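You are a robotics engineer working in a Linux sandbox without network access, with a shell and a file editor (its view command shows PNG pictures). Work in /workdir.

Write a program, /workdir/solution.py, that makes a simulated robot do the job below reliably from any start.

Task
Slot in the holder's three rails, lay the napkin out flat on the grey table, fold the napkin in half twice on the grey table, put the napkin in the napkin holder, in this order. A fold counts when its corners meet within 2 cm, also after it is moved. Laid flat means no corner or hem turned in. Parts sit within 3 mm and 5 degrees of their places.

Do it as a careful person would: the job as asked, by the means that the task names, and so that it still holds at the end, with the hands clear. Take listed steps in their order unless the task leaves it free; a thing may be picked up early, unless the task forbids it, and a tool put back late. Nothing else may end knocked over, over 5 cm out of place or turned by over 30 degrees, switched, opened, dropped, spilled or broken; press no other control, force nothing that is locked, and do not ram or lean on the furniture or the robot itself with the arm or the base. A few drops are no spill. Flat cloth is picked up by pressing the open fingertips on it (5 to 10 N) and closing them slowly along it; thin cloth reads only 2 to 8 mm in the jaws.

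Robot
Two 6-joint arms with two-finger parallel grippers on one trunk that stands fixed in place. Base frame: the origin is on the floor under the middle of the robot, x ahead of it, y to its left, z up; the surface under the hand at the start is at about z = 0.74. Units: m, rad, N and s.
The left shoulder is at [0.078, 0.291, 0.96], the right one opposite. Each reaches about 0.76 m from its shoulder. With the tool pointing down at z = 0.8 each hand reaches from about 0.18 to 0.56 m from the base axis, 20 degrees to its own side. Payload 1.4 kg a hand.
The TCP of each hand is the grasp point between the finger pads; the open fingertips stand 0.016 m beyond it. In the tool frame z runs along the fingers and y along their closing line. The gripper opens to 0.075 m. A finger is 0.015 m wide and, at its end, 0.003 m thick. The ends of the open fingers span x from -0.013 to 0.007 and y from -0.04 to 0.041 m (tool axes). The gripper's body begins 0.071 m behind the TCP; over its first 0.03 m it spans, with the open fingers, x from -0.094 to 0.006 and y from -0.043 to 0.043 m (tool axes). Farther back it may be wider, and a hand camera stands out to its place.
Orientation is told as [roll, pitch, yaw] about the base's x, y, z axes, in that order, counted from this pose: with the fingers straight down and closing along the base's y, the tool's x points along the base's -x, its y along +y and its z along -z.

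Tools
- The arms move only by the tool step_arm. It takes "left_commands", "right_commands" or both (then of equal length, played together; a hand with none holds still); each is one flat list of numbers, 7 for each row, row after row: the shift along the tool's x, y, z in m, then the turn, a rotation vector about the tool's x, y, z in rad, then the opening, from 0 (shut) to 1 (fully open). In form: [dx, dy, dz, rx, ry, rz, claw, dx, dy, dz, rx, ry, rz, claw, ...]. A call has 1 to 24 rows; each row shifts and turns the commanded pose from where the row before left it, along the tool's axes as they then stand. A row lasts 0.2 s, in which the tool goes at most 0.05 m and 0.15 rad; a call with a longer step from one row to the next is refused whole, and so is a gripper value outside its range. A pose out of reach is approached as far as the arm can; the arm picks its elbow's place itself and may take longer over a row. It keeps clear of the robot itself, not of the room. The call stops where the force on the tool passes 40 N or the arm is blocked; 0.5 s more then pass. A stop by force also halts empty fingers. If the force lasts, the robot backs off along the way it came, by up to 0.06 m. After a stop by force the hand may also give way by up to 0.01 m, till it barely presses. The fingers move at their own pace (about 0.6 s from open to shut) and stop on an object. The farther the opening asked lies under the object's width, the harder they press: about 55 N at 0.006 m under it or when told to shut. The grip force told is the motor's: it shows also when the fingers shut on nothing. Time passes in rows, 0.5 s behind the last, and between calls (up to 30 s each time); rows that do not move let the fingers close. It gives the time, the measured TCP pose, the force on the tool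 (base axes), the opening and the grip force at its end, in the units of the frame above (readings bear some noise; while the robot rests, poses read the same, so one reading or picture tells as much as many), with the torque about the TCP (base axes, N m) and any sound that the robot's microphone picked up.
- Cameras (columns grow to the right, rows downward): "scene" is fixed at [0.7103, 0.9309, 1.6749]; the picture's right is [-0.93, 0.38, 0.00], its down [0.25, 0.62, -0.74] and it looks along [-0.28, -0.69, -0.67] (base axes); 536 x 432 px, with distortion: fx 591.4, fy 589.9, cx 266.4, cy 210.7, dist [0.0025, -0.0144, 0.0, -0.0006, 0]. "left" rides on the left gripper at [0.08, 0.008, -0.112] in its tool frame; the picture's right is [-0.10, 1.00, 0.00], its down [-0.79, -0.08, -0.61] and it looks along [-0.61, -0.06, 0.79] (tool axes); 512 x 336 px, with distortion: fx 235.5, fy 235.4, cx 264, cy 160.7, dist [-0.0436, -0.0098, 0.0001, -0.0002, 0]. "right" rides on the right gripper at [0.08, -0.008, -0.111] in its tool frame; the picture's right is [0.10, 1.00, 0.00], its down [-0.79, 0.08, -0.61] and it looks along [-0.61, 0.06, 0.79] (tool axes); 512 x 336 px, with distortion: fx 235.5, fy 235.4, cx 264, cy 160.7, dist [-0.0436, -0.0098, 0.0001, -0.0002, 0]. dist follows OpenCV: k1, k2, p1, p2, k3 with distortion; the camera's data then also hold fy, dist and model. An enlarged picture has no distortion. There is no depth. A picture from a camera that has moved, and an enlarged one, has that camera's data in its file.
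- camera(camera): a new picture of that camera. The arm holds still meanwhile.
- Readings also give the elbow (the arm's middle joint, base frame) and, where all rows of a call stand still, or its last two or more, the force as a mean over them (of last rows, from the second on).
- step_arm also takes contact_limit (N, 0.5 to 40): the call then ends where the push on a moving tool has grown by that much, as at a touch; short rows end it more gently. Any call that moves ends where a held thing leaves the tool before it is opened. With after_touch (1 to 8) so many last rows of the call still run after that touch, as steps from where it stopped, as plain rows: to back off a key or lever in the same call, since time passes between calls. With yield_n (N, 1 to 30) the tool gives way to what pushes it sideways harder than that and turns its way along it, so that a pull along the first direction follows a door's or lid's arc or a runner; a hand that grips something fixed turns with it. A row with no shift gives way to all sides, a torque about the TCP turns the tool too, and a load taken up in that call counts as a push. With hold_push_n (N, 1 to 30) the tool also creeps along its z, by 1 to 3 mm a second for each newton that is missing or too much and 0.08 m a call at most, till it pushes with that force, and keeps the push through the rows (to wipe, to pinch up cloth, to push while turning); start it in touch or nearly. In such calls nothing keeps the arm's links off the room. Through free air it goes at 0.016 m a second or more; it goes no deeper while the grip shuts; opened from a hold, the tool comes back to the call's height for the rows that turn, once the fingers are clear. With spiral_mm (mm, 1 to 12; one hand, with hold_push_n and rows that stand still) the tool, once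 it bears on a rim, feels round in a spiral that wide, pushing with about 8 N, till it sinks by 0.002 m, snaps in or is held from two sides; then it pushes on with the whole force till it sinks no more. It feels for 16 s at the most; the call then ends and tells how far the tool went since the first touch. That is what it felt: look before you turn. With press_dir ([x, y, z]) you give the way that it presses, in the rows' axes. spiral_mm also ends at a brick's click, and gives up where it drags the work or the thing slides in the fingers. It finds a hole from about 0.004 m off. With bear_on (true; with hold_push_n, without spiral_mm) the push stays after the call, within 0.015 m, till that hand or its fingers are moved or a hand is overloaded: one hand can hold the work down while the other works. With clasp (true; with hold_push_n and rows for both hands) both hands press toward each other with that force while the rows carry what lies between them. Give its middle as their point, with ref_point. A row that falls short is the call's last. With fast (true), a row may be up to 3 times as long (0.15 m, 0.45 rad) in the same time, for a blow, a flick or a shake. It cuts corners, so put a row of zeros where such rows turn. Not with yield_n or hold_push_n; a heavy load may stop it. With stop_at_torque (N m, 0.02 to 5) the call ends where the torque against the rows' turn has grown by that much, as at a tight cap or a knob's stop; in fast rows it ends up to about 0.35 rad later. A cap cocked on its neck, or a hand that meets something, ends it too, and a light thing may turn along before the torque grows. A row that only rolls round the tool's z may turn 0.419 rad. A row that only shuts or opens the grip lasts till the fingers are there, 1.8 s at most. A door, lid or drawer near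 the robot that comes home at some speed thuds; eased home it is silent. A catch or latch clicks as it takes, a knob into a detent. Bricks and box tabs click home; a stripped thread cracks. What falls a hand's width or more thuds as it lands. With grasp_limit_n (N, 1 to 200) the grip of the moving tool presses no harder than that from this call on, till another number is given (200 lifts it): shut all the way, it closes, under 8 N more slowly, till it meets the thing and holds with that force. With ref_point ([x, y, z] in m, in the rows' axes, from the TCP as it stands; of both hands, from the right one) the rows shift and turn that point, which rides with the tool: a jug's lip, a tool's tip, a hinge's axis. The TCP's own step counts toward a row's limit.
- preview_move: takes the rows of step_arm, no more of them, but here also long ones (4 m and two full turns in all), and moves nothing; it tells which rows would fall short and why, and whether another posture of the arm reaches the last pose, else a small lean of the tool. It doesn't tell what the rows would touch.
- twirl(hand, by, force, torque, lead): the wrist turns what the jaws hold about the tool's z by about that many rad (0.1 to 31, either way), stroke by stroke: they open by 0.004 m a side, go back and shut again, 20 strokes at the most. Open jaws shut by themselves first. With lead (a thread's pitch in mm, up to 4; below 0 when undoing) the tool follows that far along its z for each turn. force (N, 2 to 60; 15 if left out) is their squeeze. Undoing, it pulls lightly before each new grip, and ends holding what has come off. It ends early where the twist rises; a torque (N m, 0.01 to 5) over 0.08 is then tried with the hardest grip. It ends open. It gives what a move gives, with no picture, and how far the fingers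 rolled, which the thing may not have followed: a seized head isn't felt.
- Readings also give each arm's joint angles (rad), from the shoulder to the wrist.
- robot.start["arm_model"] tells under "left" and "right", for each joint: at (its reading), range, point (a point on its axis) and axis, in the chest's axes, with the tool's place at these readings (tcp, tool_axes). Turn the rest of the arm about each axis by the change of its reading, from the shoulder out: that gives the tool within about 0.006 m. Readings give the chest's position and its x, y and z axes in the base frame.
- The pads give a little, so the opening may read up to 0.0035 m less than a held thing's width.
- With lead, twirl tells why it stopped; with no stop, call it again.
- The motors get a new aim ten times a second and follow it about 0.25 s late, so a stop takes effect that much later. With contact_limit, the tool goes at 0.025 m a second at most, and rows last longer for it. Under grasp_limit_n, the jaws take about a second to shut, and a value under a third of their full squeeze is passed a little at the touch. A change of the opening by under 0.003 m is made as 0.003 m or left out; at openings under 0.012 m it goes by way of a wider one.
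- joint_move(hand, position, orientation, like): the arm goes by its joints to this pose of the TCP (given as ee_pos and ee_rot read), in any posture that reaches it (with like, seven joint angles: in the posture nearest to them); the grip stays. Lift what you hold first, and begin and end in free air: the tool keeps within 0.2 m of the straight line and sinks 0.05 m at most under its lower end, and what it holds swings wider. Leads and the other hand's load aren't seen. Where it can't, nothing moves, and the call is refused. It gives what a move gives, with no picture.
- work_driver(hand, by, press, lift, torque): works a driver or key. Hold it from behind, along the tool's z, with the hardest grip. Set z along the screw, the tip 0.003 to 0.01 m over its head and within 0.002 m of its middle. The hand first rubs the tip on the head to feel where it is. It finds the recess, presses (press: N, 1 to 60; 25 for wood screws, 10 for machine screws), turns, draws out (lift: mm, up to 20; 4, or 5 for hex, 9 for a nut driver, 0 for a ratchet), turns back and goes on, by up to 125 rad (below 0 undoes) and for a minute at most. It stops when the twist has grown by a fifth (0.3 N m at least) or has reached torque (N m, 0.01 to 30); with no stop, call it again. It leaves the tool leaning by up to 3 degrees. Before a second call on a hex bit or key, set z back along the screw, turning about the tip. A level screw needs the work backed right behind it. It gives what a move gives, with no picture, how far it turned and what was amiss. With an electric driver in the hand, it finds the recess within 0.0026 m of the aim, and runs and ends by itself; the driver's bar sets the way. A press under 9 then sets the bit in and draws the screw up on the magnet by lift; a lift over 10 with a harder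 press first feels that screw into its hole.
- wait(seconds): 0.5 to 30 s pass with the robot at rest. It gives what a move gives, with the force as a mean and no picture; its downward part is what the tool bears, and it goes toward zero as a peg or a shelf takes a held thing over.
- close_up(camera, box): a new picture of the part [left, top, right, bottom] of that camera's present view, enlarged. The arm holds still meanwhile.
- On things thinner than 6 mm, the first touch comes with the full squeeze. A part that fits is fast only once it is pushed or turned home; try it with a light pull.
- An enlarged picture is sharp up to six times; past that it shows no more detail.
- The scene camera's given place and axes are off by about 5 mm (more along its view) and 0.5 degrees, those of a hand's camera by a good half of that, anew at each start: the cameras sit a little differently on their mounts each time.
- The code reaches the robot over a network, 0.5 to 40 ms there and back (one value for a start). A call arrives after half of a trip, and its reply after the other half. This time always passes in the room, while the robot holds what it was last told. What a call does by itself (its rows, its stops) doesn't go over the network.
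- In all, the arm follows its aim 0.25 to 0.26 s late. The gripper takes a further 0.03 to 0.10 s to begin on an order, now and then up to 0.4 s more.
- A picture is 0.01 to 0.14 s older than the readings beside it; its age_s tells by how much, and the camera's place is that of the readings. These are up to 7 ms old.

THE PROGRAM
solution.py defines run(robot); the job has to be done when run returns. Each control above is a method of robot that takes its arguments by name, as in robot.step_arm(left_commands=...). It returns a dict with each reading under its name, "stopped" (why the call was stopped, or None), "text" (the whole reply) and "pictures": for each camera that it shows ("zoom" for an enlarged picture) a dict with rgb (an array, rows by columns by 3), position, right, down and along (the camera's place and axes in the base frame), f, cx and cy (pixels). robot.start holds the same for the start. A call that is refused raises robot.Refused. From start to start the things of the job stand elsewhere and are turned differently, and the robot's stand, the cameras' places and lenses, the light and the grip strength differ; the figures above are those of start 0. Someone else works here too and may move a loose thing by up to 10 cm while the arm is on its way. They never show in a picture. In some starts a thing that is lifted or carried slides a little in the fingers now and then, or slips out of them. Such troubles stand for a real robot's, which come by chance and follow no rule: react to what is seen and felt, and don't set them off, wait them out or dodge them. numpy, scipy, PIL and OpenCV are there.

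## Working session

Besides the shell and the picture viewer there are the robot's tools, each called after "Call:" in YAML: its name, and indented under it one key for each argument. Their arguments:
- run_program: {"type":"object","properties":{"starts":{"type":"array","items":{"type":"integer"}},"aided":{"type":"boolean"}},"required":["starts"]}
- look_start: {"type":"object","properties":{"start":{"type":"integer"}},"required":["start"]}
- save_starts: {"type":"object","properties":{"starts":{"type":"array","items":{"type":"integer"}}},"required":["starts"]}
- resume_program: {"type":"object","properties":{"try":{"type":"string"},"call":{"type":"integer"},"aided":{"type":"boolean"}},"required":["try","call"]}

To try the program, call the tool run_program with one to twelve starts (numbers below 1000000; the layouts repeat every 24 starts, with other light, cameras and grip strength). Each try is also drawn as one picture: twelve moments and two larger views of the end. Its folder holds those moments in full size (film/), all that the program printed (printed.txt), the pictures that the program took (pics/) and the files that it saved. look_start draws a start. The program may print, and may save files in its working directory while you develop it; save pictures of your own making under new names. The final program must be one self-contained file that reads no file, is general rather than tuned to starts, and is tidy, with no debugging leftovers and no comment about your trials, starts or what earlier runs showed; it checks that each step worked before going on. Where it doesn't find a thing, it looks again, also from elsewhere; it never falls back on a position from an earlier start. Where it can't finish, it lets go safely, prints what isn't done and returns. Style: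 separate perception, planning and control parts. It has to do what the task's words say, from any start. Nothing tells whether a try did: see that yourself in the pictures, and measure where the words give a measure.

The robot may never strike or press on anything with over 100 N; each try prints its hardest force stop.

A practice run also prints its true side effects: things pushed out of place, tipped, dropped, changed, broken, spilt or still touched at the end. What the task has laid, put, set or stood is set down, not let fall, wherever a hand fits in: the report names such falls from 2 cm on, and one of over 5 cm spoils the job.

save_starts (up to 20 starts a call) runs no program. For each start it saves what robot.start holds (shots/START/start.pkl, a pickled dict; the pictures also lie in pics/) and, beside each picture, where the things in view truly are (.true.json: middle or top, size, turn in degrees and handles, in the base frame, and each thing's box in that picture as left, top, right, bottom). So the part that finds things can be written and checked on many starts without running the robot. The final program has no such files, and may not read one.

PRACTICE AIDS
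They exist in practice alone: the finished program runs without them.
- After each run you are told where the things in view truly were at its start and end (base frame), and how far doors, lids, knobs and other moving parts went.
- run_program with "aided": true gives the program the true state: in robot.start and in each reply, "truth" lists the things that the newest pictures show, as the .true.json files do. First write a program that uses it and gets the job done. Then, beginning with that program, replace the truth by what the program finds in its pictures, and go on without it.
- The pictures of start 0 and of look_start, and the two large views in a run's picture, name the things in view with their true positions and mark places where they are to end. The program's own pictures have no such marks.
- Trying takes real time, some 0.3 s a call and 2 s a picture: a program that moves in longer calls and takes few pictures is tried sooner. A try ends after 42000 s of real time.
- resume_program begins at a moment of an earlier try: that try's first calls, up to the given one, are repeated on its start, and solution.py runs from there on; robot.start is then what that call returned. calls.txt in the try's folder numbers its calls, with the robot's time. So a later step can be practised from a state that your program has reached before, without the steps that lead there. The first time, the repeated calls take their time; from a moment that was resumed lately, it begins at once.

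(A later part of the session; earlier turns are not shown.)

Call:
run_program:
  starts: [167,168,169,170,171,172,173,174,175,176,177,178]
  aided: true

```text
start 167: the program ran to its end; ended at 1698 s after 1101 calls; force stops 0; side effects: napkin is still touched; picture: runs/114_start167/film.png
truly, at the start (base frame, m): rhinestone rail middle [0.249, 0.177, 0.752], turned 86.0 degrees; rhinestone rail middle [0.288, 0.175, 0.752], turned -91.0 degrees; rhinestone rail middle [0.325, 0.145, 0.752], turned -92.0 degrees; napkin middle [0.444, -0.238, 0.757], its own corners [[0.471, -0.167, 0.746], [0.529, -0.221, 0.77], [0.49, -0.312, 0.741], [0.33, -0.221, 0.741]], 31% lying open; grey table top [0.545, -0.12, 0.74], turned -90.0 degrees; napkin holder top [0.49, 0.155, 0.748], turned -90.0 degrees; little drawer middle [0.294, 0.405, 0.755], turned -90.0 degrees; little drawer middle [0.294, 0.53, 0.755], turned -90.0 degrees; chest top middle [0.455, 0.508, 0.755], turned -90.0 degrees; little drawer middle [0.449, 0.365, 0.755], turned -90.0 degrees; chest base middle [0.445, 0.68, 0.812], turned -90.0 degrees; pearl cap middle [0.255, 0.78, 0.753], turned -90.0 degrees; pearl cap middle [0.305, 0.78, 0.753], turned -90.0 degrees; grooved post middle [0.375, 0.805, 0.807], turned -90.0 degrees
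truly, at the end (base frame, m): rhinestone rail middle [0.489, 0.041, 0.76], turned -180.0 degrees; rhinestone rail middle [0.488, 0.271, 0.76], turned 0.0 degrees; rhinestone rail middle [0.604, 0.157, 0.76], turned -90.0 degrees; napkin middle [0.518, -0.186, 1.056], its own corners [[0.56, -0.216, 1.044], [0.533, -0.25, 0.958], [0.501, -0.034, 1.042], [0.499, -0.132, 0.966]], 16% lying open; grey table top [0.545, -0.12, 0.74], turned -90.0 degrees; napkin holder top [0.489, 0.156, 0.748], turned -90.0 degrees; napkin holder middle [0.489, 0.156, 0.766], turned -90.0 degrees
truly, parts that move: brown carton left bottom flap turns from 90 (shut) to 0 (open) degrees: 0 at the start, 0 to 0 on the way, 0 at the end; brown carton left wall turns from 90 (shut) to 0 (open) degrees: 2 at the start, 2 to 2 on the way, 2 at the end; brown carton left top flap turns from 90 (shut) to 0 (open) degrees: 0 at the start, 0 to 0 on the way, 0 at the end

start 168: the program ran to its end; ended at 1775 s after 1093 calls; force stops 0; side effects: napkin is still touched; picture: runs/114_start168/film.png
truly, at the start (base frame, m): rhinestone rail middle [0.286, 0.281, 0.752], turned -99.0 degrees; rhinestone rail middle [0.338, 0.253, 0.752], turned 87.0 degrees; rhinestone rail middle [0.372, 0.257, 0.752], turned -89.0 degrees; napkin middle [0.458, -0.135, 0.755], its own corners [[0.472, -0.083, 0.741], [0.554, -0.101, 0.756], [0.523, -0.224, 0.741], [0.333, -0.131, 0.741]], 37% lying open; grey table top [0.595, -0.02, 0.74], turned -90.0 degrees; napkin holder top [0.54, 0.255, 0.748], turned -90.0 degrees; napkin holder middle [0.54, 0.255, 0.766], turned -90.0 degrees; little drawer middle [0.344, 0.505, 0.755], turned -90.0 degrees; little drawer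 middle [0.499, 0.465, 0.755], turned -90.0 degrees
truly, at the end (base frame, m): rhinestone rail middle [0.539, 0.141, 0.76], turned -180.0 degrees; rhinestone rail middle [0.538, 0.37, 0.76], turned -180.0 degrees; rhinestone rail middle [0.655, 0.256, 0.76], turned -90.0 degrees; napkin middle [0.447, -0.167, 0.764], its own corners [[0.411, -0.23, 0.741], [0.326, -0.064, 0.795], [0.564, -0.03, 0.741], [0.544, -0.232, 0.741]], 48% lying open; grey table top [0.595, -0.02, 0.74], turned -90.0 degrees; napkin holder top [0.54, 0.255, 0.748], turned -90.0 degrees; red tape gun middle [0.449, -0.526, 0.769], turned 10.0 degrees; napkin holder middle [0.54, 0.255, 0.766], turned -90.0 degrees
truly, parts that move: brown carton left wall turns from 90 (shut) to 0 (open) degrees: 2 at the start, 2 to 2 on the way, 2 at the end; brown carton left top flap turns from 90 (shut) to 0 (open) degrees: 0 at the start, 0 to 0 on the way, 0 at the end; brown carton left bottom flap turns from 90 (shut) to 0 (open) degrees: 0 at the start, 0 to 0 on the way, 0 at the end; brown carton front bottom flap turns from 90 (shut) to 0 (open) degrees: 0 at the start, 0 to 0 on the way, 0 at the end; brown carton back bottom flap turns from 90 (shut) to 0 (open) degrees: 0 at the start, 0 to 0 on the way, 0 at the end

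start 169: the program ran to its end; ended at 1845 s after 1182 calls; force stops 0; side effects: napkin is still touched; picture: runs/114_start169/film.png
truly, at the start (base frame, m): rhinestone rail middle [0.287, 0.23, 0.752], turned -85.0 degrees; rhinestone rail middle [0.336, 0.361, 0.752], turned -96.0 degrees; rhinestone rail middle [0.384, 0.341, 0.752], turned -88.0 degrees; napkin middle [0.424, -0.054, 0.756], its own corners [[0.466, -0.03, 0.741], [0.476, -0.049, 0.758], [0.451, -0.188, 0.741], [0.314, -0.009, 0.741]], 33% lying open; grey table top [0.595, 0.03, 0.74], turned -90.0 degrees; napkin holder top [0.54, 0.305, 0.748], turned -90.0 degrees; napkin holder middle [0.54, 0.305, 0.766], turned -90.0 degrees; little drawer middle [0.344, 0.555, 0.755], turned -90.0 degrees; little drawer middle [0.499, 0.515, 0.755], turned -90.0 degrees
truly, at the end (base frame, m): rhinestone rail middle [0.539, 0.191, 0.76], turned 0.0 degrees; rhinestone rail middle [0.538, 0.42, 0.76], turned -180.0 degrees; rhinestone rail middle [0.654, 0.306, 0.76], turned 90.0 degrees; napkin middle [0.381, -0.14, 0.743], its own corners [[0.529, -0.311, 0.741], [0.328, -0.278, 0.744], [0.304, 0.029, 0.745], [0.515, 0.001, 0.741]], 79% lying open; grey table top [0.595, 0.03, 0.74], turned -90.0 degrees; napkin holder top [0.54, 0.305, 0.748], turned -90.0 degrees; red tape gun middle [0.449, -0.476, 0.769], turned 10.0 degrees; napkin holder middle [0.54, 0.305, 0.766], turned -90.0 degrees; brown carton left bottom flap middle [0.358, -0.665, 0.748], turned to 0.0 degrees (shut 90.0, open 0.0); brown carton left wall middle [0.445, -0.665, 0.748], turned to 2.0 degrees (shut 90.0, open 0.0)
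truly, parts that move: brown carton left bottom flap turns from 90 (shut) to 0 (open) degrees: 0 at the start, 0 to 0 on the way, 0 at the end; brown carton front bottom flap turns from 90 (shut) to 0 (open) degrees: 0 at the start, 0 to 0 on the way, 0 at the end; brown carton left wall turns from 90 (shut) to 0 (open) degrees: 2 at the start, 2 to 2 on the way, 2 at the end; brown carton left top flap turns from 90 (shut) to 0 (open) degrees: 0 at the start, 0 to 0 on the way, 0 at the end; brown carton front top flap turns from 90 (shut) to 0 (open) degrees: 0 at the start, 0 to 0 on the way, 0 at the end

start 170: the program ran to its end; ended at 546 s after 370 calls; force stops 0; side effects: none; picture: runs/114_start170/film.png
truly, at the start (base frame, m): rhinestone rail middle [0.293, 0.263, 0.752], turned -86.0 degrees; rhinestone rail middle [0.34, 0.225, 0.752], turned -86.0 degrees; rhinestone rail middle [0.379, 0.228, 0.752], turned -91.0 degrees; napkin middle [0.462, -0.142, 0.756], its own corners [[0.494, -0.1, 0.741], [0.538, -0.131, 0.757], [0.489, -0.286, 0.741], [0.357, -0.078, 0.741]], 32% lying open; grey table top [0.595, -0.07, 0.74], turned -90.0 degrees; napkin holder top [0.54, 0.205, 0.748], turned -90.0 degrees; napkin holder middle [0.54, 0.205, 0.766], turned -90.0 degrees; little drawer middle [0.499, 0.415, 0.755], turned -90.0 degrees; little drawer middle [0.344, 0.455, 0.755], turned -90.0 degrees; little drawer middle [0.344, 0.58, 0.755], turned -90.0 degrees; chest top middle [0.505, 0.558, 0.755], turned -90.0 degrees
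truly, at the end (base frame, m): rhinestone rail middle [0.539, 0.091, 0.76], turned 0.0 degrees; rhinestone rail middle [0.539, 0.321, 0.76], turned 0.0 degrees; rhinestone rail middle [0.655, 0.206, 0.76], turned -90.0 degrees; napkin middle [0.527, 0.193, 0.75], its own corners [[0.446, 0.119, 0.754], [0.445, 0.117, 0.749], [0.447, 0.115, 0.749], [0.446, 0.12, 0.75]], 26% lying open; grey table top [0.595, -0.07, 0.74], turned -90.0 degrees; napkin holder top [0.54, 0.206, 0.748], turned -90.0 degrees; little drawer middle [0.344, 0.455, 0.755], turned -90.0 degrees; little drawer middle [0.344, 0.58, 0.755], turned -90.0 degrees; little drawer middle [0.499, 0.415, 0.755], turned -90.0 degrees; red tape gun middle [0.449, -0.576, 0.769], turned 10.0 degrees; chest top middle [0.505, 0.558, 0.755], turned -90.0 degrees; napkin holder middle [0.54, 0.206, 0.766], turned -90.0 degrees; brown carton left bottom flap middle [0.358, -0.765, 0.748], turned to 0.0 degrees (shut 90.0, open 0.0); chest base middle [0.495, 0.73, 0.812], turned -90.0 degrees; brown carton left wall middle [0.445, -0.765, 0.748], turned to 2.0 degrees (shut 90.0, open 0.0); brown carton front bottom flap middle [0.354, -0.79, 0.742], turned to 0.0 degrees (shut 90.0, open 0.0)
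truly, parts that move: brown carton left wall turns from 90 (shut) to 0 (open) degrees: 2 at the start, 2 to 2 on the way, 2 at the end; brown carton left bottom flap turns from 90 (shut) to 0 (open) degrees: 0 at the start, 0 to 0 on the way, 0 at the end; brown carton front bottom flap turns from 90 (shut) to 0 (open) degrees: 0 at the start, 0 to 0 on the way, 0 at the end; brown carton left top flap turns from 90 (shut) to 0 (open) degrees: 0 at the start, 0 to 0 on the way, 0 at the end
Done: the rails are slotted in and the folded napkin lies in the holder.

start 171: the program ran to its end; ended at 1843 s after 1176 calls; force stops 0; side effects: napkin is still touched; picture: runs/114_start171/film.png
truly, at the start (base frame, m): rhinestone rail middle [0.255, 0.262, 0.752], turned -94.0 degrees; rhinestone rail middle [0.207, 0.322, 0.752], turned 90.0 degrees; rhinestone rail middle [0.297, 0.345, 0.752], turned 89.0 degrees; napkin middle [0.425, -0.049, 0.754], its own corners [[0.468, -0.017, 0.741], [0.518, -0.084, 0.741], [0.451, -0.183, 0.741], [0.314, 0.034, 0.741]], 36% lying open; grey table top [0.545, 0.03, 0.74], turned -90.0 degrees; napkin holder top [0.49, 0.305, 0.748], turned -90.0 degrees; napkin holder middle [0.49, 0.305, 0.766], turned -90.0 degrees; little drawer middle [0.449, 0.515, 0.755], turned -90.0 degrees; little drawer middle [0.294, 0.555, 0.755], turned -90.0 degrees
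truly, at the end (base frame, m): rhinestone rail middle [0.489, 0.191, 0.76], turned 0.0 degrees; rhinestone rail middle [0.605, 0.306, 0.76], turned -90.0 degrees; rhinestone rail middle [0.488, 0.421, 0.76], turned 0.0 degrees; napkin middle [0.411, -0.25, 0.926], its own corners [[0.457, -0.222, 1.036], [0.439, -0.234, 0.8], [0.411, -0.286, 0.741], [0.354, -0.274, 0.969]], 9% lying open; grey table top [0.545, 0.03, 0.74], turned -90.0 degrees; napkin holder top [0.489, 0.306, 0.748], turned -90.0 degrees; red tape gun middle [0.399, -0.476, 0.769], turned 10.0 degrees; brown carton left bottom flap middle [0.308, -0.665, 0.748], turned to 0.0 degrees (shut 90.0, open 0.0); brown carton left wall middle [0.395, -0.665, 0.748], turned to 2.0 degrees (shut 90.0, open 0.0); brown carton front bottom flap middle [0.304, -0.69, 0.742], turned to 0.0 degrees (shut 90.0, open 0.0); brown carton middle [0.395, -0.69, 0.742], turned -90.0 degrees; brown carton left top flap middle [0.483, -0.665, 0.748], turned to 0.0 degrees (shut 90.0, open 0.0); brown carton front top flap middle [0.487, -0.69, 0.742], turned to 0.0 degrees (shut 90.0, open 0.0)
truly, parts that move: brown carton left bottom flap turns from 90 (shut) to 0 (open) degrees: 0 at the start, 0 to 0 on the way, 0 at the end; brown carton left wall turns from 90 (shut) to 0 (open) degrees: 2 at the start, 2 to 2 on the way, 2 at the end; brown carton front bottom flap turns from 90 (shut) to 0 (open) degrees: 0 at the start, 0 to 0 on the way, 0 at the end; brown carton left top flap turns from 90 (shut) to 0 (open) degrees: 0 at the start, 0 to 0 on the way, 0 at the end; brown carton front top flap turns from 90 (shut) to 0 (open) degrees: 0 at the start, 0 to 0 on the way, 0 at the end

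start 172: the program ran to its end; ended at 1027 s after 665 calls; force stops 0; side effects: none; picture: runs/114_start172/film.png
truly, at the start (base frame, m): rhinestone rail middle [0.3, 0.164, 0.752], turned -93.0 degrees; rhinestone rail middle [0.338, 0.188, 0.752], turned -92.0 degrees; rhinestone rail middle [0.381, 0.176, 0.752], turned -94.0 degrees; napkin middle [0.415, -0.202, 0.757], its own corners [[0.457, -0.169, 0.741], [0.469, -0.221, 0.79], [0.443, -0.327, 0.741], [0.331, -0.13, 0.741]], 30% lying open; grey table top [0.595, -0.07, 0.74], turned -90.0 degrees; napkin holder top [0.54, 0.205, 0.748], turned -90.0 degrees; napkin holder middle [0.54, 0.205, 0.766], turned -90.0 degrees; little drawer middle [0.344, 0.455, 0.755], turned -90.0 degrees; little drawer middle [0.499, 0.415, 0.755], turned -90.0 degrees
truly, at the end (base frame, m): rhinestone rail middle [0.541, 0.091, 0.76], turned 0.0 degrees; rhinestone rail middle [0.538, 0.321, 0.76], turned 0.0 degrees; rhinestone rail middle [0.654, 0.207, 0.76], turned -90.0 degrees; napkin middle [0.523, 0.2, 0.751], its own corners [[0.443, 0.121, 0.75], [0.445, 0.117, 0.75], [0.45, 0.115, 0.749], [0.447, 0.122, 0.749]], 27% lying open; grey table top [0.595, -0.07, 0.74], turned -90.0 degrees; napkin holder top [0.539, 0.206, 0.748], turned -90.0 degrees; little drawer middle [0.344, 0.455, 0.755], turned -90.0 degrees; little drawer middle [0.344, 0.58, 0.755], turned -90.0 degrees; little drawer middle [0.499, 0.415, 0.755], turned -90.0 degrees; red tape gun middle [0.449, -0.576, 0.769], turned 10.0 degrees; chest top middle [0.505, 0.558, 0.755], turned -90.0 degrees; napkin holder middle [0.539, 0.206, 0.766], turned -90.0 degrees; brown carton left bottom flap middle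 [0.358, -0.765, 0.748], turned to 0.0 degrees (shut 90.0, open 0.0); chest base middle [0.495, 0.73, 0.812], turned -90.0 degrees; brown carton left wall middle [0.445, -0.765, 0.748], turned to 2.0 degrees (shut 90.0, open 0.0); brown carton front bottom flap middle [0.354, -0.79, 0.742], turned to 0.0 degrees (shut 90.0, open 0.0)
truly, parts that move: brown carton left wall turns from 90 (shut) to 0 (open) degrees: 2 at the start, 2 to 2 on the way, 2 at the end; brown carton left bottom flap turns from 90 (shut) to 0 (open) degrees: 0 at the start, 0 to 0 on the way, 0 at the end; brown carton front bottom flap turns from 90 (shut) to 0 (open) degrees: 0 at the start, 0 to 0 on the way, 0 at the end; brown carton left top flap turns from 90 (shut) to 0 (open) degrees: 0 at the start, 0 to 0 on the way, 0 at the end
Done: the rails are slotted in and the folded napkin lies in the holder.

start 173: the program ran to its end; ended at 707 s after 483 calls; force stops 0; side effects: none; picture: runs/114_start173/film.png
truly, at the start (base frame, m): rhinestone rail middle [0.275, 0.223, 0.752], turned -90.0 degrees; rhinestone rail middle [0.333, 0.14, 0.752], turned -84.0 degrees; rhinestone rail middle [0.389, 0.204, 0.752], turned -89.0 degrees; napkin middle [0.512, -0.21, 0.759], its own corners [[0.538, -0.168, 0.741], [0.608, -0.231, 0.743], [0.516, -0.357, 0.741], [0.448, -0.176, 0.741]], 30% lying open; grey table top [0.595, -0.07, 0.74], turned -90.0 degrees; napkin holder top [0.54, 0.205, 0.748], turned -90.0 degrees; napkin holder middle [0.54, 0.205, 0.766], turned -90.0 degrees; little drawer middle [0.344, 0.455, 0.755], turned -90.0 degrees; little drawer middle [0.499, 0.415, 0.755], turned -90.0 degrees
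truly, at the end (base frame, m): rhinestone rail middle [0.539, 0.091, 0.76], turned 0.0 degrees; rhinestone rail middle [0.538, 0.321, 0.76], turned 0.0 degrees; rhinestone rail middle [0.654, 0.206, 0.76], turned -90.0 degrees; napkin middle [0.529, 0.206, 0.751], its own corners [[0.448, 0.132, 0.75], [0.446, 0.134, 0.751], [0.442, 0.137, 0.749], [0.447, 0.132, 0.749]], 25% lying open; grey table top [0.595, -0.07, 0.74], turned -90.0 degrees; napkin holder top [0.539, 0.206, 0.748], turned -90.0 degrees; little drawer middle [0.344, 0.455, 0.755], turned -90.0 degrees; little drawer middle [0.344, 0.58, 0.755], turned -90.0 degrees; little drawer middle [0.499, 0.415, 0.755], turned -90.0 degrees; red tape gun middle [0.449, -0.576, 0.769], turned 10.0 degrees; chest top middle [0.505, 0.558, 0.755], turned -90.0 degrees; napkin holder middle [0.539, 0.206, 0.766], turned -90.0 degrees; brown carton left bottom flap middle [0.358, -0.765, 0.748], turned to 0.0 degrees (shut 90.0, open 0.0); chest base middle [0.495, 0.73, 0.812], turned -90.0 degrees; brown carton left wall middle [0.445, -0.765, 0.748], turned to 2.0 degrees (shut 90.0, open 0.0); brown carton front bottom flap middle [0.354, -0.79, 0.742], turned to 0.0 degrees (shut 90.0, open 0.0)
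truly, parts that move: brown carton left wall turns from 90 (shut) to 0 (open) degrees: 2 at the start, 2 to 2 on the way, 2 at the end; brown carton left bottom flap turns from 90 (shut) to 0 (open) degrees: 0 at the start, 0 to 0 on the way, 0 at the end; brown carton front bottom flap turns from 90 (shut) to 0 (open) degrees: 0 at the start, 0 to 0 on the way, 0 at the end
Done: the rails are slotted in and the folded napkin lies in the holder.

start 174: the program ran to its end; ended at 1846 s after 1217 calls; force stops 0; side effects: napkin is still touched; picture: runs/114_start174/film.png
truly, at the start (base frame, m): rhinestone rail middle [0.229, 0.191, 0.752], turned 97.0 degrees; rhinestone rail middle [0.286, 0.133, 0.752], turned -93.0 degrees; rhinestone rail middle [0.339, 0.021, 0.752], turned -90.0 degrees; napkin middle [0.435, -0.24, 0.757], its own corners [[0.47, -0.215, 0.741], [0.519, -0.275, 0.741], [0.443, -0.365, 0.741], [0.34, -0.149, 0.742]], 32% lying open; grey table top [0.545, -0.17, 0.74], turned -90.0 degrees; napkin holder top [0.49, 0.105, 0.748], turned -90.0 degrees; little drawer middle [0.294, 0.48, 0.755], turned -90.0 degrees; little drawer middle [0.294, 0.355, 0.755], turned -90.0 degrees; chest top middle [0.455, 0.458, 0.755], turned -90.0 degrees; little drawer middle [0.449, 0.315, 0.755], turned -90.0 degrees; chest base middle [0.445, 0.63, 0.812], turned -90.0 degrees; napkin holder middle [0.49, 0.105, 0.766], turned -90.0 degrees; pearl cap middle [0.305, 0.73, 0.753], turned -90.0 degrees; grooved post middle [0.375, 0.755, 0.807], turned -90.0 degrees; pearl cap middle [0.255, 0.73, 0.753], turned -90.0 degrees; pearl cap middle [0.305, 0.78, 0.753], turned -90.0 degrees
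truly, at the end (base frame, m): rhinestone rail middle [0.489, -0.008, 0.76], turned -180.0 degrees; rhinestone rail middle [0.487, 0.222, 0.76], turned 0.0 degrees; rhinestone rail middle [0.604, 0.108, 0.76], turned -90.0 degrees; napkin middle [0.26, -0.239, 0.751], its own corners [[0.308, -0.308, 0.743], [0.275, -0.321, 0.75], [0.187, -0.064, 0.779], [0.338, -0.235, 0.741]], 29% lying open; grey table top [0.545, -0.17, 0.74], turned -90.0 degrees; napkin holder top [0.489, 0.106, 0.748], turned -90.0 degrees; napkin holder middle [0.489, 0.106, 0.766], turned -90.0 degrees; red tape gun middle [0.399, -0.676, 0.769], turned 10.0 degrees
truly, parts that move: brown carton left bottom flap turns from 90 (shut) to 0 (open) degrees: 0 at the start, 0 to 0 on the way, 0 at the end; brown carton left wall turns from 90 (shut) to 0 (open) degrees: 2 at the start, 2 to 2 on the way, 2 at the end; brown carton left top flap turns from 90 (shut) to 0 (open) degrees: 0 at the start, 0 to 0 on the way, 0 at the end; brown carton front top flap turns from 90 (shut) to 0 (open) degrees: 0 at the start, 0 to 0 on the way, 0 at the end

start 175: the program ran to its end; ended at 580 s after 403 calls; force stops 0; side effects: none; picture: runs/114_start175/film.png
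truly, at the start (base frame, m): rhinestone rail middle [0.203, 0.166, 0.752], turned -91.0 degrees; rhinestone rail middle [0.236, 0.188, 0.752], turned -92.0 degrees; rhinestone rail middle [0.274, 0.16, 0.752], turned -93.0 degrees; napkin middle [0.356, -0.144, 0.757], its own corners [[0.411, -0.12, 0.741], [0.461, -0.184, 0.754], [0.333, -0.252, 0.746], [0.279, -0.039, 0.741]], 34% lying open; grey table top [0.495, -0.07, 0.74], turned -90.0 degrees; napkin holder top [0.44, 0.205, 0.748], turned -90.0 degrees; napkin holder middle [0.44, 0.205, 0.766], turned -90.0 degrees; little drawer middle [0.399, 0.415, 0.755], turned -90.0 degrees; little drawer middle [0.244, 0.455, 0.755], turned -90.0 degrees; chest top middle [0.405, 0.558, 0.755], turned -90.0 degrees; little drawer middle [0.244, 0.58, 0.755], turned -90.0 degrees
truly, at the end (base frame, m): rhinestone rail middle [0.439, 0.091, 0.76], turned 0.0 degrees; rhinestone rail middle [0.439, 0.321, 0.76], turned 0.0 degrees; rhinestone rail middle [0.554, 0.205, 0.76], turned -90.0 degrees; napkin middle [0.429, 0.201, 0.751], its own corners [[0.348, 0.128, 0.755], [0.344, 0.129, 0.749], [0.35, 0.127, 0.749], [0.345, 0.125, 0.75]], 25% lying open; grey table top [0.495, -0.07, 0.74], turned -90.0 degrees; napkin holder top [0.44, 0.205, 0.748], turned -90.0 degrees; little drawer middle [0.244, 0.455, 0.755], turned -90.0 degrees; little drawer middle [0.399, 0.415, 0.755], turned -90.0 degrees; red tape gun middle [0.349, -0.576, 0.769], turned 10.0 degrees; little drawer middle [0.244, 0.58, 0.755], turned -90.0 degrees; chest top middle [0.405, 0.558, 0.755], turned -90.0 degrees; napkin holder middle [0.44, 0.205, 0.766], turned -90.0 degrees; chest base middle [0.395, 0.73, 0.812], turned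 -90.0 degrees; chest leaflet middle [0.644, 0.58, 0.873], turned -90.0 degrees; brown carton left bottom flap middle [0.258, -0.765, 0.748], turned to 0.0 degrees (shut 90.0, open 0.0); brown carton left wall middle [0.345, -0.765, 0.748], turned to 2.0 degrees (shut 90.0, open 0.0)
truly, parts that move: brown carton left bottom flap turns from 90 (shut) to 0 (open) degrees: 0 at the start, 0 to 0 on the way, 0 at the end; brown carton left wall turns from 90 (shut) to 0 (open) degrees: 2 at the start, 2 to 2 on the way, 2 at the end; brown carton left top flap turns from 90 (shut) to 0 (open) degrees: 0 at the start, 0 to 0 on the way, 0 at the end; brown carton front bottom flap turns from 90 (shut) to 0 (open) degrees: 0 at the start, 0 to 0 on the way, 0 at the end
Done: the rails are slotted in and the folded napkin lies in the holder.

start 176: the program ran to its end; ended at 1904 s after 1179 calls; force stops 0; side effects: napkin is still touched; picture: runs/114_start176/film.png
truly, at the start (base frame, m): rhinestone rail middle [0.228, 0.154, 0.752], turned -89.0 degrees; rhinestone rail middle [0.267, 0.079, 0.752], turned -87.0 degrees; rhinestone rail middle [0.306, 0.007, 0.752], turned -88.0 degrees; napkin middle [0.447, -0.192, 0.756], its own corners [[0.462, -0.139, 0.741], [0.539, -0.175, 0.741], [0.497, -0.276, 0.741], [0.325, -0.155, 0.741]], 33% lying open; grey table top [0.545, -0.12, 0.74], turned -90.0 degrees; napkin holder top [0.49, 0.155, 0.748], turned -90.0 degrees; napkin holder middle [0.49, 0.155, 0.766], turned -90.0 degrees; little drawer middle [0.449, 0.365, 0.755], turned -90.0 degrees; little drawer middle [0.294, 0.405, 0.755], turned -90.0 degrees
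truly, at the end (base frame, m): rhinestone rail middle [0.489, 0.042, 0.76], turned 0.0 degrees; rhinestone rail middle [0.488, 0.272, 0.76], turned 0.0 degrees; rhinestone rail middle [0.605, 0.157, 0.76], turned -90.0 degrees; napkin middle [0.523, -0.149, 0.959], its own corners [[0.486, -0.088, 1.046], [0.51, -0.296, 1.045], [0.542, -0.281, 0.793], [0.541, -0.074, 0.827]], 10% lying open; grey table top [0.545, -0.12, 0.74], turned -90.0 degrees; napkin holder top [0.489, 0.156, 0.748], turned -90.0 degrees; napkin holder middle [0.489, 0.156, 0.766], turned -90.0 degrees
truly, parts that move: brown carton left bottom flap turns from 90 (shut) to 0 (open) degrees: 0 at the start, 0 to 0 on the way, 0 at the end; brown carton left wall turns from 90 (shut) to 0 (open) degrees: 2 at the start, 2 to 2 on the way, 2 at the end

start 177: the program ran to its end; ended at 613 s after 407 calls; force stops 0; side effects: none; picture: runs/114_start177/film.png
truly, at the start (base frame, m): rhinestone rail middle [0.286, 0.138, 0.752], turned 85.0 degrees; rhinestone rail middle [0.339, 0.204, 0.752], turned -90.0 degrees; rhinestone rail middle [0.379, 0.207, 0.752], turned -93.0 degrees; napkin middle [0.43, -0.233, 0.756], its own corners [[0.448, -0.18, 0.741], [0.523, -0.227, 0.741], [0.456, -0.31, 0.741], [0.299, -0.184, 0.742]], 35% lying open; grey table top [0.595, -0.07, 0.74], turned -90.0 degrees; napkin holder top [0.54, 0.205, 0.748], turned -90.0 degrees; napkin holder middle [0.54, 0.205, 0.766], turned -90.0 degrees; little drawer middle [0.344, 0.455, 0.755], turned -90.0 degrees; little drawer middle [0.499, 0.415, 0.755], turned -90.0 degrees
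truly, at the end (base frame, m): rhinestone rail middle [0.539, 0.091, 0.76], turned -180.0 degrees; rhinestone rail middle [0.538, 0.32, 0.76], turned 0.0 degrees; rhinestone rail middle [0.654, 0.206, 0.76], turned -90.0 degrees; napkin middle [0.531, 0.193, 0.751], its own corners [[0.445, 0.122, 0.753], [0.449, 0.118, 0.749], [0.454, 0.116, 0.751], [0.445, 0.122, 0.752]], 26% lying open; grey table top [0.595, -0.07, 0.74], turned -90.0 degrees; napkin holder top [0.539, 0.205, 0.748], turned -90.0 degrees; little drawer middle [0.344, 0.455, 0.755], turned -90.0 degrees; little drawer middle [0.344, 0.58, 0.755], turned -90.0 degrees; red tape gun middle [0.449, -0.576, 0.769], turned 10.0 degrees; little drawer middle [0.499, 0.415, 0.755], turned -90.0 degrees; chest top middle [0.505, 0.558, 0.755], turned -90.0 degrees; napkin holder middle [0.539, 0.205, 0.766], turned -90.0 degrees; brown carton left bottom flap middle [0.358, -0.765, 0.748], turned to 0.0 degrees (shut 90.0, open 0.0); chest base middle [0.495, 0.73, 0.812], turned -90.0 degrees; brown carton left wall middle [0.445, -0.765, 0.748], turned to 2.0 degrees (shut 90.0, open 0.0); brown carton front bottom flap middle [0.354, -0.79, 0.742], turned to 0.0 degrees (shut 90.0, open 0.0)
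truly, parts that move: brown carton left bottom flap turns from 90 (shut) to 0 (open) degrees: 0 at the start, 0 to 0 on the way, 0 at the end; brown carton left wall turns from 90 (shut) to 0 (open) degrees: 2 at the start, 2 to 2 on the way, 2 at the end; brown carton front bottom flap turns from 90 (shut) to 0 (open) degrees: 0 at the start, 0 to 0 on the way, 0 at the end; brown carton left top flap turns from 90 (shut) to 0 (open) degrees: 0 at the start, 0 to 0 on the way, 0 at the end
Done: the rails are slotted in and the folded napkin lies in the holder.

start 178: the program ran to its end; ended at 1755 s after 1129 calls; force stops 0; side effects: none; picture: runs/114_start178/film.png
truly, at the start (base frame, m): rhinestone rail middle [0.191, 0.121, 0.752], turned -86.0 degrees; rhinestone rail middle [0.231, 0.157, 0.752], turned -89.0 degrees; rhinestone rail middle [0.271, 0.047, 0.752], turned -91.0 degrees; napkin middle [0.432, -0.236, 0.757], its own corners [[0.458, -0.188, 0.741], [0.526, -0.21, 0.751], [0.45, -0.307, 0.751], [0.31, -0.251, 0.741]], 33% lying open; grey table top [0.495, -0.12, 0.74], turned -90.0 degrees; napkin holder top [0.44, 0.155, 0.748], turned -90.0 degrees; napkin holder middle [0.44, 0.155, 0.766], turned -90.0 degrees; little drawer middle [0.399, 0.365, 0.755], turned -90.0 degrees; little drawer middle [0.244, 0.405, 0.755], turned -90.0 degrees
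truly, at the end (base frame, m): rhinestone rail middle [0.441, 0.041, 0.76], turned 0.0 degrees; rhinestone rail middle [0.438, 0.271, 0.76], turned 0.0 degrees; rhinestone rail middle [0.554, 0.155, 0.76], turned -90.0 degrees; napkin middle [0.201, -0.186, 0.752], its own corners [[0.203, -0.196, 0.761], [0.172, -0.221, 0.745], [0.218, -0.016, 0.741], [0.235, -0.045, 0.748]], 22% lying open; grey table top [0.495, -0.12, 0.74], turned -90.0 degrees; napkin holder top [0.439, 0.156, 0.748], turned -90.0 degrees; napkin holder middle [0.439, 0.156, 0.766], turned -90.0 degrees; red tape gun middle [0.349, -0.626, 0.769], turned 10.0 degrees; little drawer middle [0.399, 0.365, 0.755], turned -90.0 degrees; little drawer middle [0.244, 0.405, 0.755], turned -90.0 degrees
truly, parts that move: brown carton left bottom flap turns from 90 (shut) to 0 (open) degrees: 0 at the start, 0 to 0 on the way, 0 at the end; brown carton left wall turns from 90 (shut) to 0 (open) degrees: 2 at the start, 2 to 2 on the way, 2 at the end; brown carton left top flap turns from 90 (shut) to 0 (open) degrees: 0 at the start, 0 to 0 on the way, 0 at the end; brown carton front top flap turns from 90 (shut) to 0 (open) degrees: 0 at the start, 0 to 0 on the way, 0 at the end; brown carton front bottom flap turns from 90 (shut) to 0 (open) degrees: 0 at the start, 0 to 0 on the way, 0 at the end
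```

```bash
cd /workdir && python st.py '114_*'
```

```text
167:  >.31 | T:3c !other TAKE !other >.31 | SLIDE >.36 | Tf:b2 >.34 | Tfn:dc >.44 | Tf:0b >.43 | Tfn:a2 >.63 | Tf*:01 >.81 | COMB >.97 | FLAT pinchLR FOLD1 True >.27 | t18/18 FOLD2 False >.27 | Tfn*:3- >.25 | SLIDE >.28 | Tf*:-2 >.31 | SLIDE >.35 | Tfn*:02 >.21 | SLIDE >.22 | SLIDE >.23 | Tf:d1 >.21 | SLIDE >.23 | SLIDE >.23 | Tfn*:31 >.19 | SLIDE >.21 | SLIDE >.23 | Tf:02 >.26 | SLIDE >.3 | SLIDE >.3 | Tn:ac >.27 | Tf*:31 >.21 | Tn:a TOW >.22 | SLIDE >.27 | Tn:2- >.42 | SLIDE >.44 | Tn:c- >.41 | Tf:3- >.3 | Tfn:2- >.26 | SLIDE >.27 | SLIDE >.27 | Tf:-- >.24 | SLIDE >.29 | Tn:2- watchdog [3292]
168:  >.37 | Tf:a2 >.3 | Tn*:1c TAKE >.3 | Tf*:1c TAKE >.3 | Tn*:1c TAKE >.3 | SLIDE >.31 | Tf:-3 >.27 | SLIDE >.28 | Tn:-- >.29 | T:1 TOW >.34 | Tf:31 >.27 | Tfn:d2 >.26 | SLIDE >.27 | Tf:d2 >.24 | Tn:-- >.33 | Tf:02 >.27 | SLIDE >.27 | SLIDE >.27 | Tfn*:-b >.29 | T:a TOW >.34 | SLIDE >.34 | SLIDE >.34 | Tf:3- >.37 | Tfn:30 >.37 | SLIDE >.37 | Tf*:1a >.51 | Tf*:2- >.4 | Tfn:2a >.3 | SLIDE >.3 | SLIDE >.31 | T:1 TOW >.35 | SLIDE >.38 | Tn:b- >.45 | Tf*:20 >.44 | Tn:ca >.54 | Tf*:10 >.65 | COMB >.97 | >.96 | COMB >.97 | FLAT pinchLR FOLD1 True >.27 | t26/27 FOLD2 False >.27 | Tn*:0- watchdog [3297]
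169:  >.33 | Tf*:a2 >.47 | Tf*:12 >.76 | COMB >.97 | FLAT pinchLR FOLD1 True >.26 | t24/24 FOLD2 False >.26 | Tn*:2- >.47 | Tfn:3- >.59 | Tfn*:02 >.51 | T:a- >.44 | Tn:ac >.37 | Tf:b- >.28 | SLIDE >.3 | Tfn*:0- >.23 | SLIDE >.23 | SLIDE >.23 | T:b TOW >.18 | Tn:3 TOW >.31 | Tfn:b- >.4 | Tfn*:c0 >.52 | Tfn:23 >.73 | COMB >.97 | >.96 | >.92 | COMB >.96 | FLAT pinchLR FOLD1 True >.26 | t19/41 FOLD2 False >.26 | Tn*:2- >.49 | Tfn:3- >.46 | Tf*:0- >.49 | SLIDE >.51 | Tfn*:-- !other TAKE !other >.51 | Tf:3- >.52 | COMB >.68 | T*:-b !other >.52 | Tf*:30 >.7 | COMB >.96 | Tf*:21 >.79 | COMB watchdog [3298]
170:  >.32 | T*:32 >.83 | COMB >.98 | FLAT pinchLR FOLD1 True >.27 | t10/14 t11/14 FOLD2 True SLIDE >.27 | SLIDE >.27 | SLIDE >.26 | SLIDE >.25 | >.26 | h6/6 h11/6 DONE [905]
171:  >.36 | T:32 >.77 | COMB >.99 | FLAT pinchLR FOLD1 True >.26 | t6/13 t6/13 FOLD2 True SLIDE >.26 | PUT False >.26 | Tn*:2- >.48 | Tfn*:1- TAKE >.48 | Tf*:1- >.38 | Tfn*:0- >.4 | Tf*:2- >.41 | SLIDE >.41 | Tfn*:-- !other >.39 | SLIDE >.4 | SLIDE >.4 | T:- TOW >.32 | Tn:- TOW >.28 | Tn:-- TAKE >.28 | Tf:-- >.31 | Tfn:3- !other >.21 | SLIDE >.24 | Tf:0- >.29 | SLIDE >.31 | SLIDE >.34 | Tfn:02 >.36 | Tf:01 >.22 | SLIDE >.22 | SLIDE >.22 | Tn:d1 >.38 | Tf*:01 >.57 | COMB >.75 | T*:0b TOW >.26 | SLIDE >.3 | SLIDE >.32 | Tf:a1 >.23 | SLIDE >.24 | SLIDE >.24 | Tn:ac !other TAKE >.24 | SLIDE >.24 | SLIDE >.24 | Tf:32 >.27 | Tfn:0c !other TAKE >.27 | SLIDE >.27 | SLIDE >.26 | T:0 TOW watchdog [3298]
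172:  >.3 | Tf*:32 >.82 | COMB >.99 | FLAT pinchLR FOLD1 True >.26 | t21/22 FOLD2 False >.26 | Tn*:0- >.48 | SLIDE >.47 | Tfn*:2- >.57 | COMB >.8 | Tf*:12 >.76 | COMB >.96 | FLAT pinchLR FOLD1 False >.96 | FLAT pinchLR FOLD1 False T*:12 >.84 | COMB >.99 | FLAT pinchLR FOLD1 True >.26 | t8/14 t7/14 FOLD2 True SLIDE >.26 | SLIDE >.26 | >.27 | h5/9 h5/9 DONE [1717]
173:  >.3 | SLIDE >.54 | T*:d2 >.65 | COMB >.92 | >.93 | >.92 | COMB >.99 | FLAT pinchLR FOLD1 True >.26 | t16/16 t15/16 FOLD2 True SLIDE >.26 | SLIDE >.26 | >.25 | h7/8 h6/8 DONE [1110]
174:  >.32 | T*:32 >.75 | COMB >.99 | Tf*:01 >.8 | COMB >.0 | FLAT pinchLR FOLD1 True >.29 | t5/56 t7/56 FOLD2 True SLIDE >.28 | SLIDE >.28 | SLIDE >.28 | >.28 | h48/50 PUT False >.28 | TAKEOUT >.21 | Tfn:-c >.49 | Tn*:c0 >.36 | SLIDE >.39 | SLIDE >.39 | Tf:3a >.3 | SLIDE >.31 | Tfn:2- !other >.26 | SLIDE >.27 | SLIDE >.28 | T:c TOW >.32 | Tfn:0- >.38 | SLIDE >.38 | Tf:-1 >.29 | Tn:2 TOW >.35 | Tn:a- >.55 | Tfn:d2 >.69 | COMB >.96 | >.95 | COMB >.97 | FLAT pinchLR FOLD1 True FOLD2 False >.51 | Tn*:-- >.43 | Tf*:20 >.29 | SLIDE >.29 | SLIDE >.29 | Tfn*:c0 >.28 | SLIDE >.29 | T:2- >.3 | Tn:20 watchdog [3299]
175:  >.34 | T*:3c >.85 | COMB >.99 | FLAT pinchLR FOLD1 True >.26 | t10/12 t11/12 FOLD2 True SLIDE >.26 | SLIDE >.26 | SLIDE >.26 | SLIDE >.26 | >.25 | h6/7 h10/7 DONE [943]
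176:  >.33 | T:3- >.69 | COMB >.84 | >.87 | COMB >.98 | FLAT pinchLR FOLD1 True >.27 | t19/21 FOLD2 False >.27 | Tn:-- >.34 | Tfn*:a- >.33 | Tf:2- >.42 | Tfn:30 >.41 | Tf:d1 >.19 | Tfn*:20 !body >.39 | SLIDE >.44 | Tf*:32 >.48 | COMB >.75 | SLIDE >.71 | SLIDE >.75 | Tf*:-1 >.58 | COMB >.77 | SLIDE >.79 | Tf*:32 >.5 | Tfn:a1 >.59 | COMB >.77 | T*:a1 >.7 | COMB >.79 | T*:a1 >.67 | COMB >.8 | T*:a1 >.69 | COMB >.8 | T*:a1 >.73 | COMB >.81 | T*:a1 >.68 | COMB >.8 | T*:a1 >.7 | COMB >.8 | T*:a1 >.72 | COMB >.8 | T*:a1 watchdog [3292]
177:  >.35 | T:3- >.65 | COMB >.81 | T*:32 >.86 | COMB >.99 | FLAT pinchLR FOLD1 True >.27 | t17/18 t16/18 FOLD2 True SLIDE >.27 | SLIDE >.27 | SLIDE >.26 | >.26 | h7/11 h12/11 DONE [1013]
178:  >.33 | Tf*:-c >.25 | SLIDE >.25 | Tn:0- >.34 | Tf*:31 >.22 | Tfn*:a1 !body >.24 | SLIDE >.23 | Tf*:3b >.25 | Tfn*:ac >.19 | T:a TOW >.17 | SLIDE >.17 | SLIDE >.18 | T:b- >.26 | Tf:-0 >.26 | Tn:20 !body >.29 | T:-a !body TAKE >.29 | SLIDE >.3 | Tn:2d >.33 | Tf*:13 >.38 | Tf:20 >.39 | SLIDE >.39 | Tfn:23 !body >.49 | Tf:b0 >.66 | COMB >.97 | >.87 | COMB >.92 | >.92 | COMB >.98 | >.89 | COMB >.96 | FLAT pinchLR FOLD1 True >.26 | FOLD2 False >.26 | Tn:2- >.48 | Tfn:b- >.38 | Tf*:2- watchdog [3298]
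```

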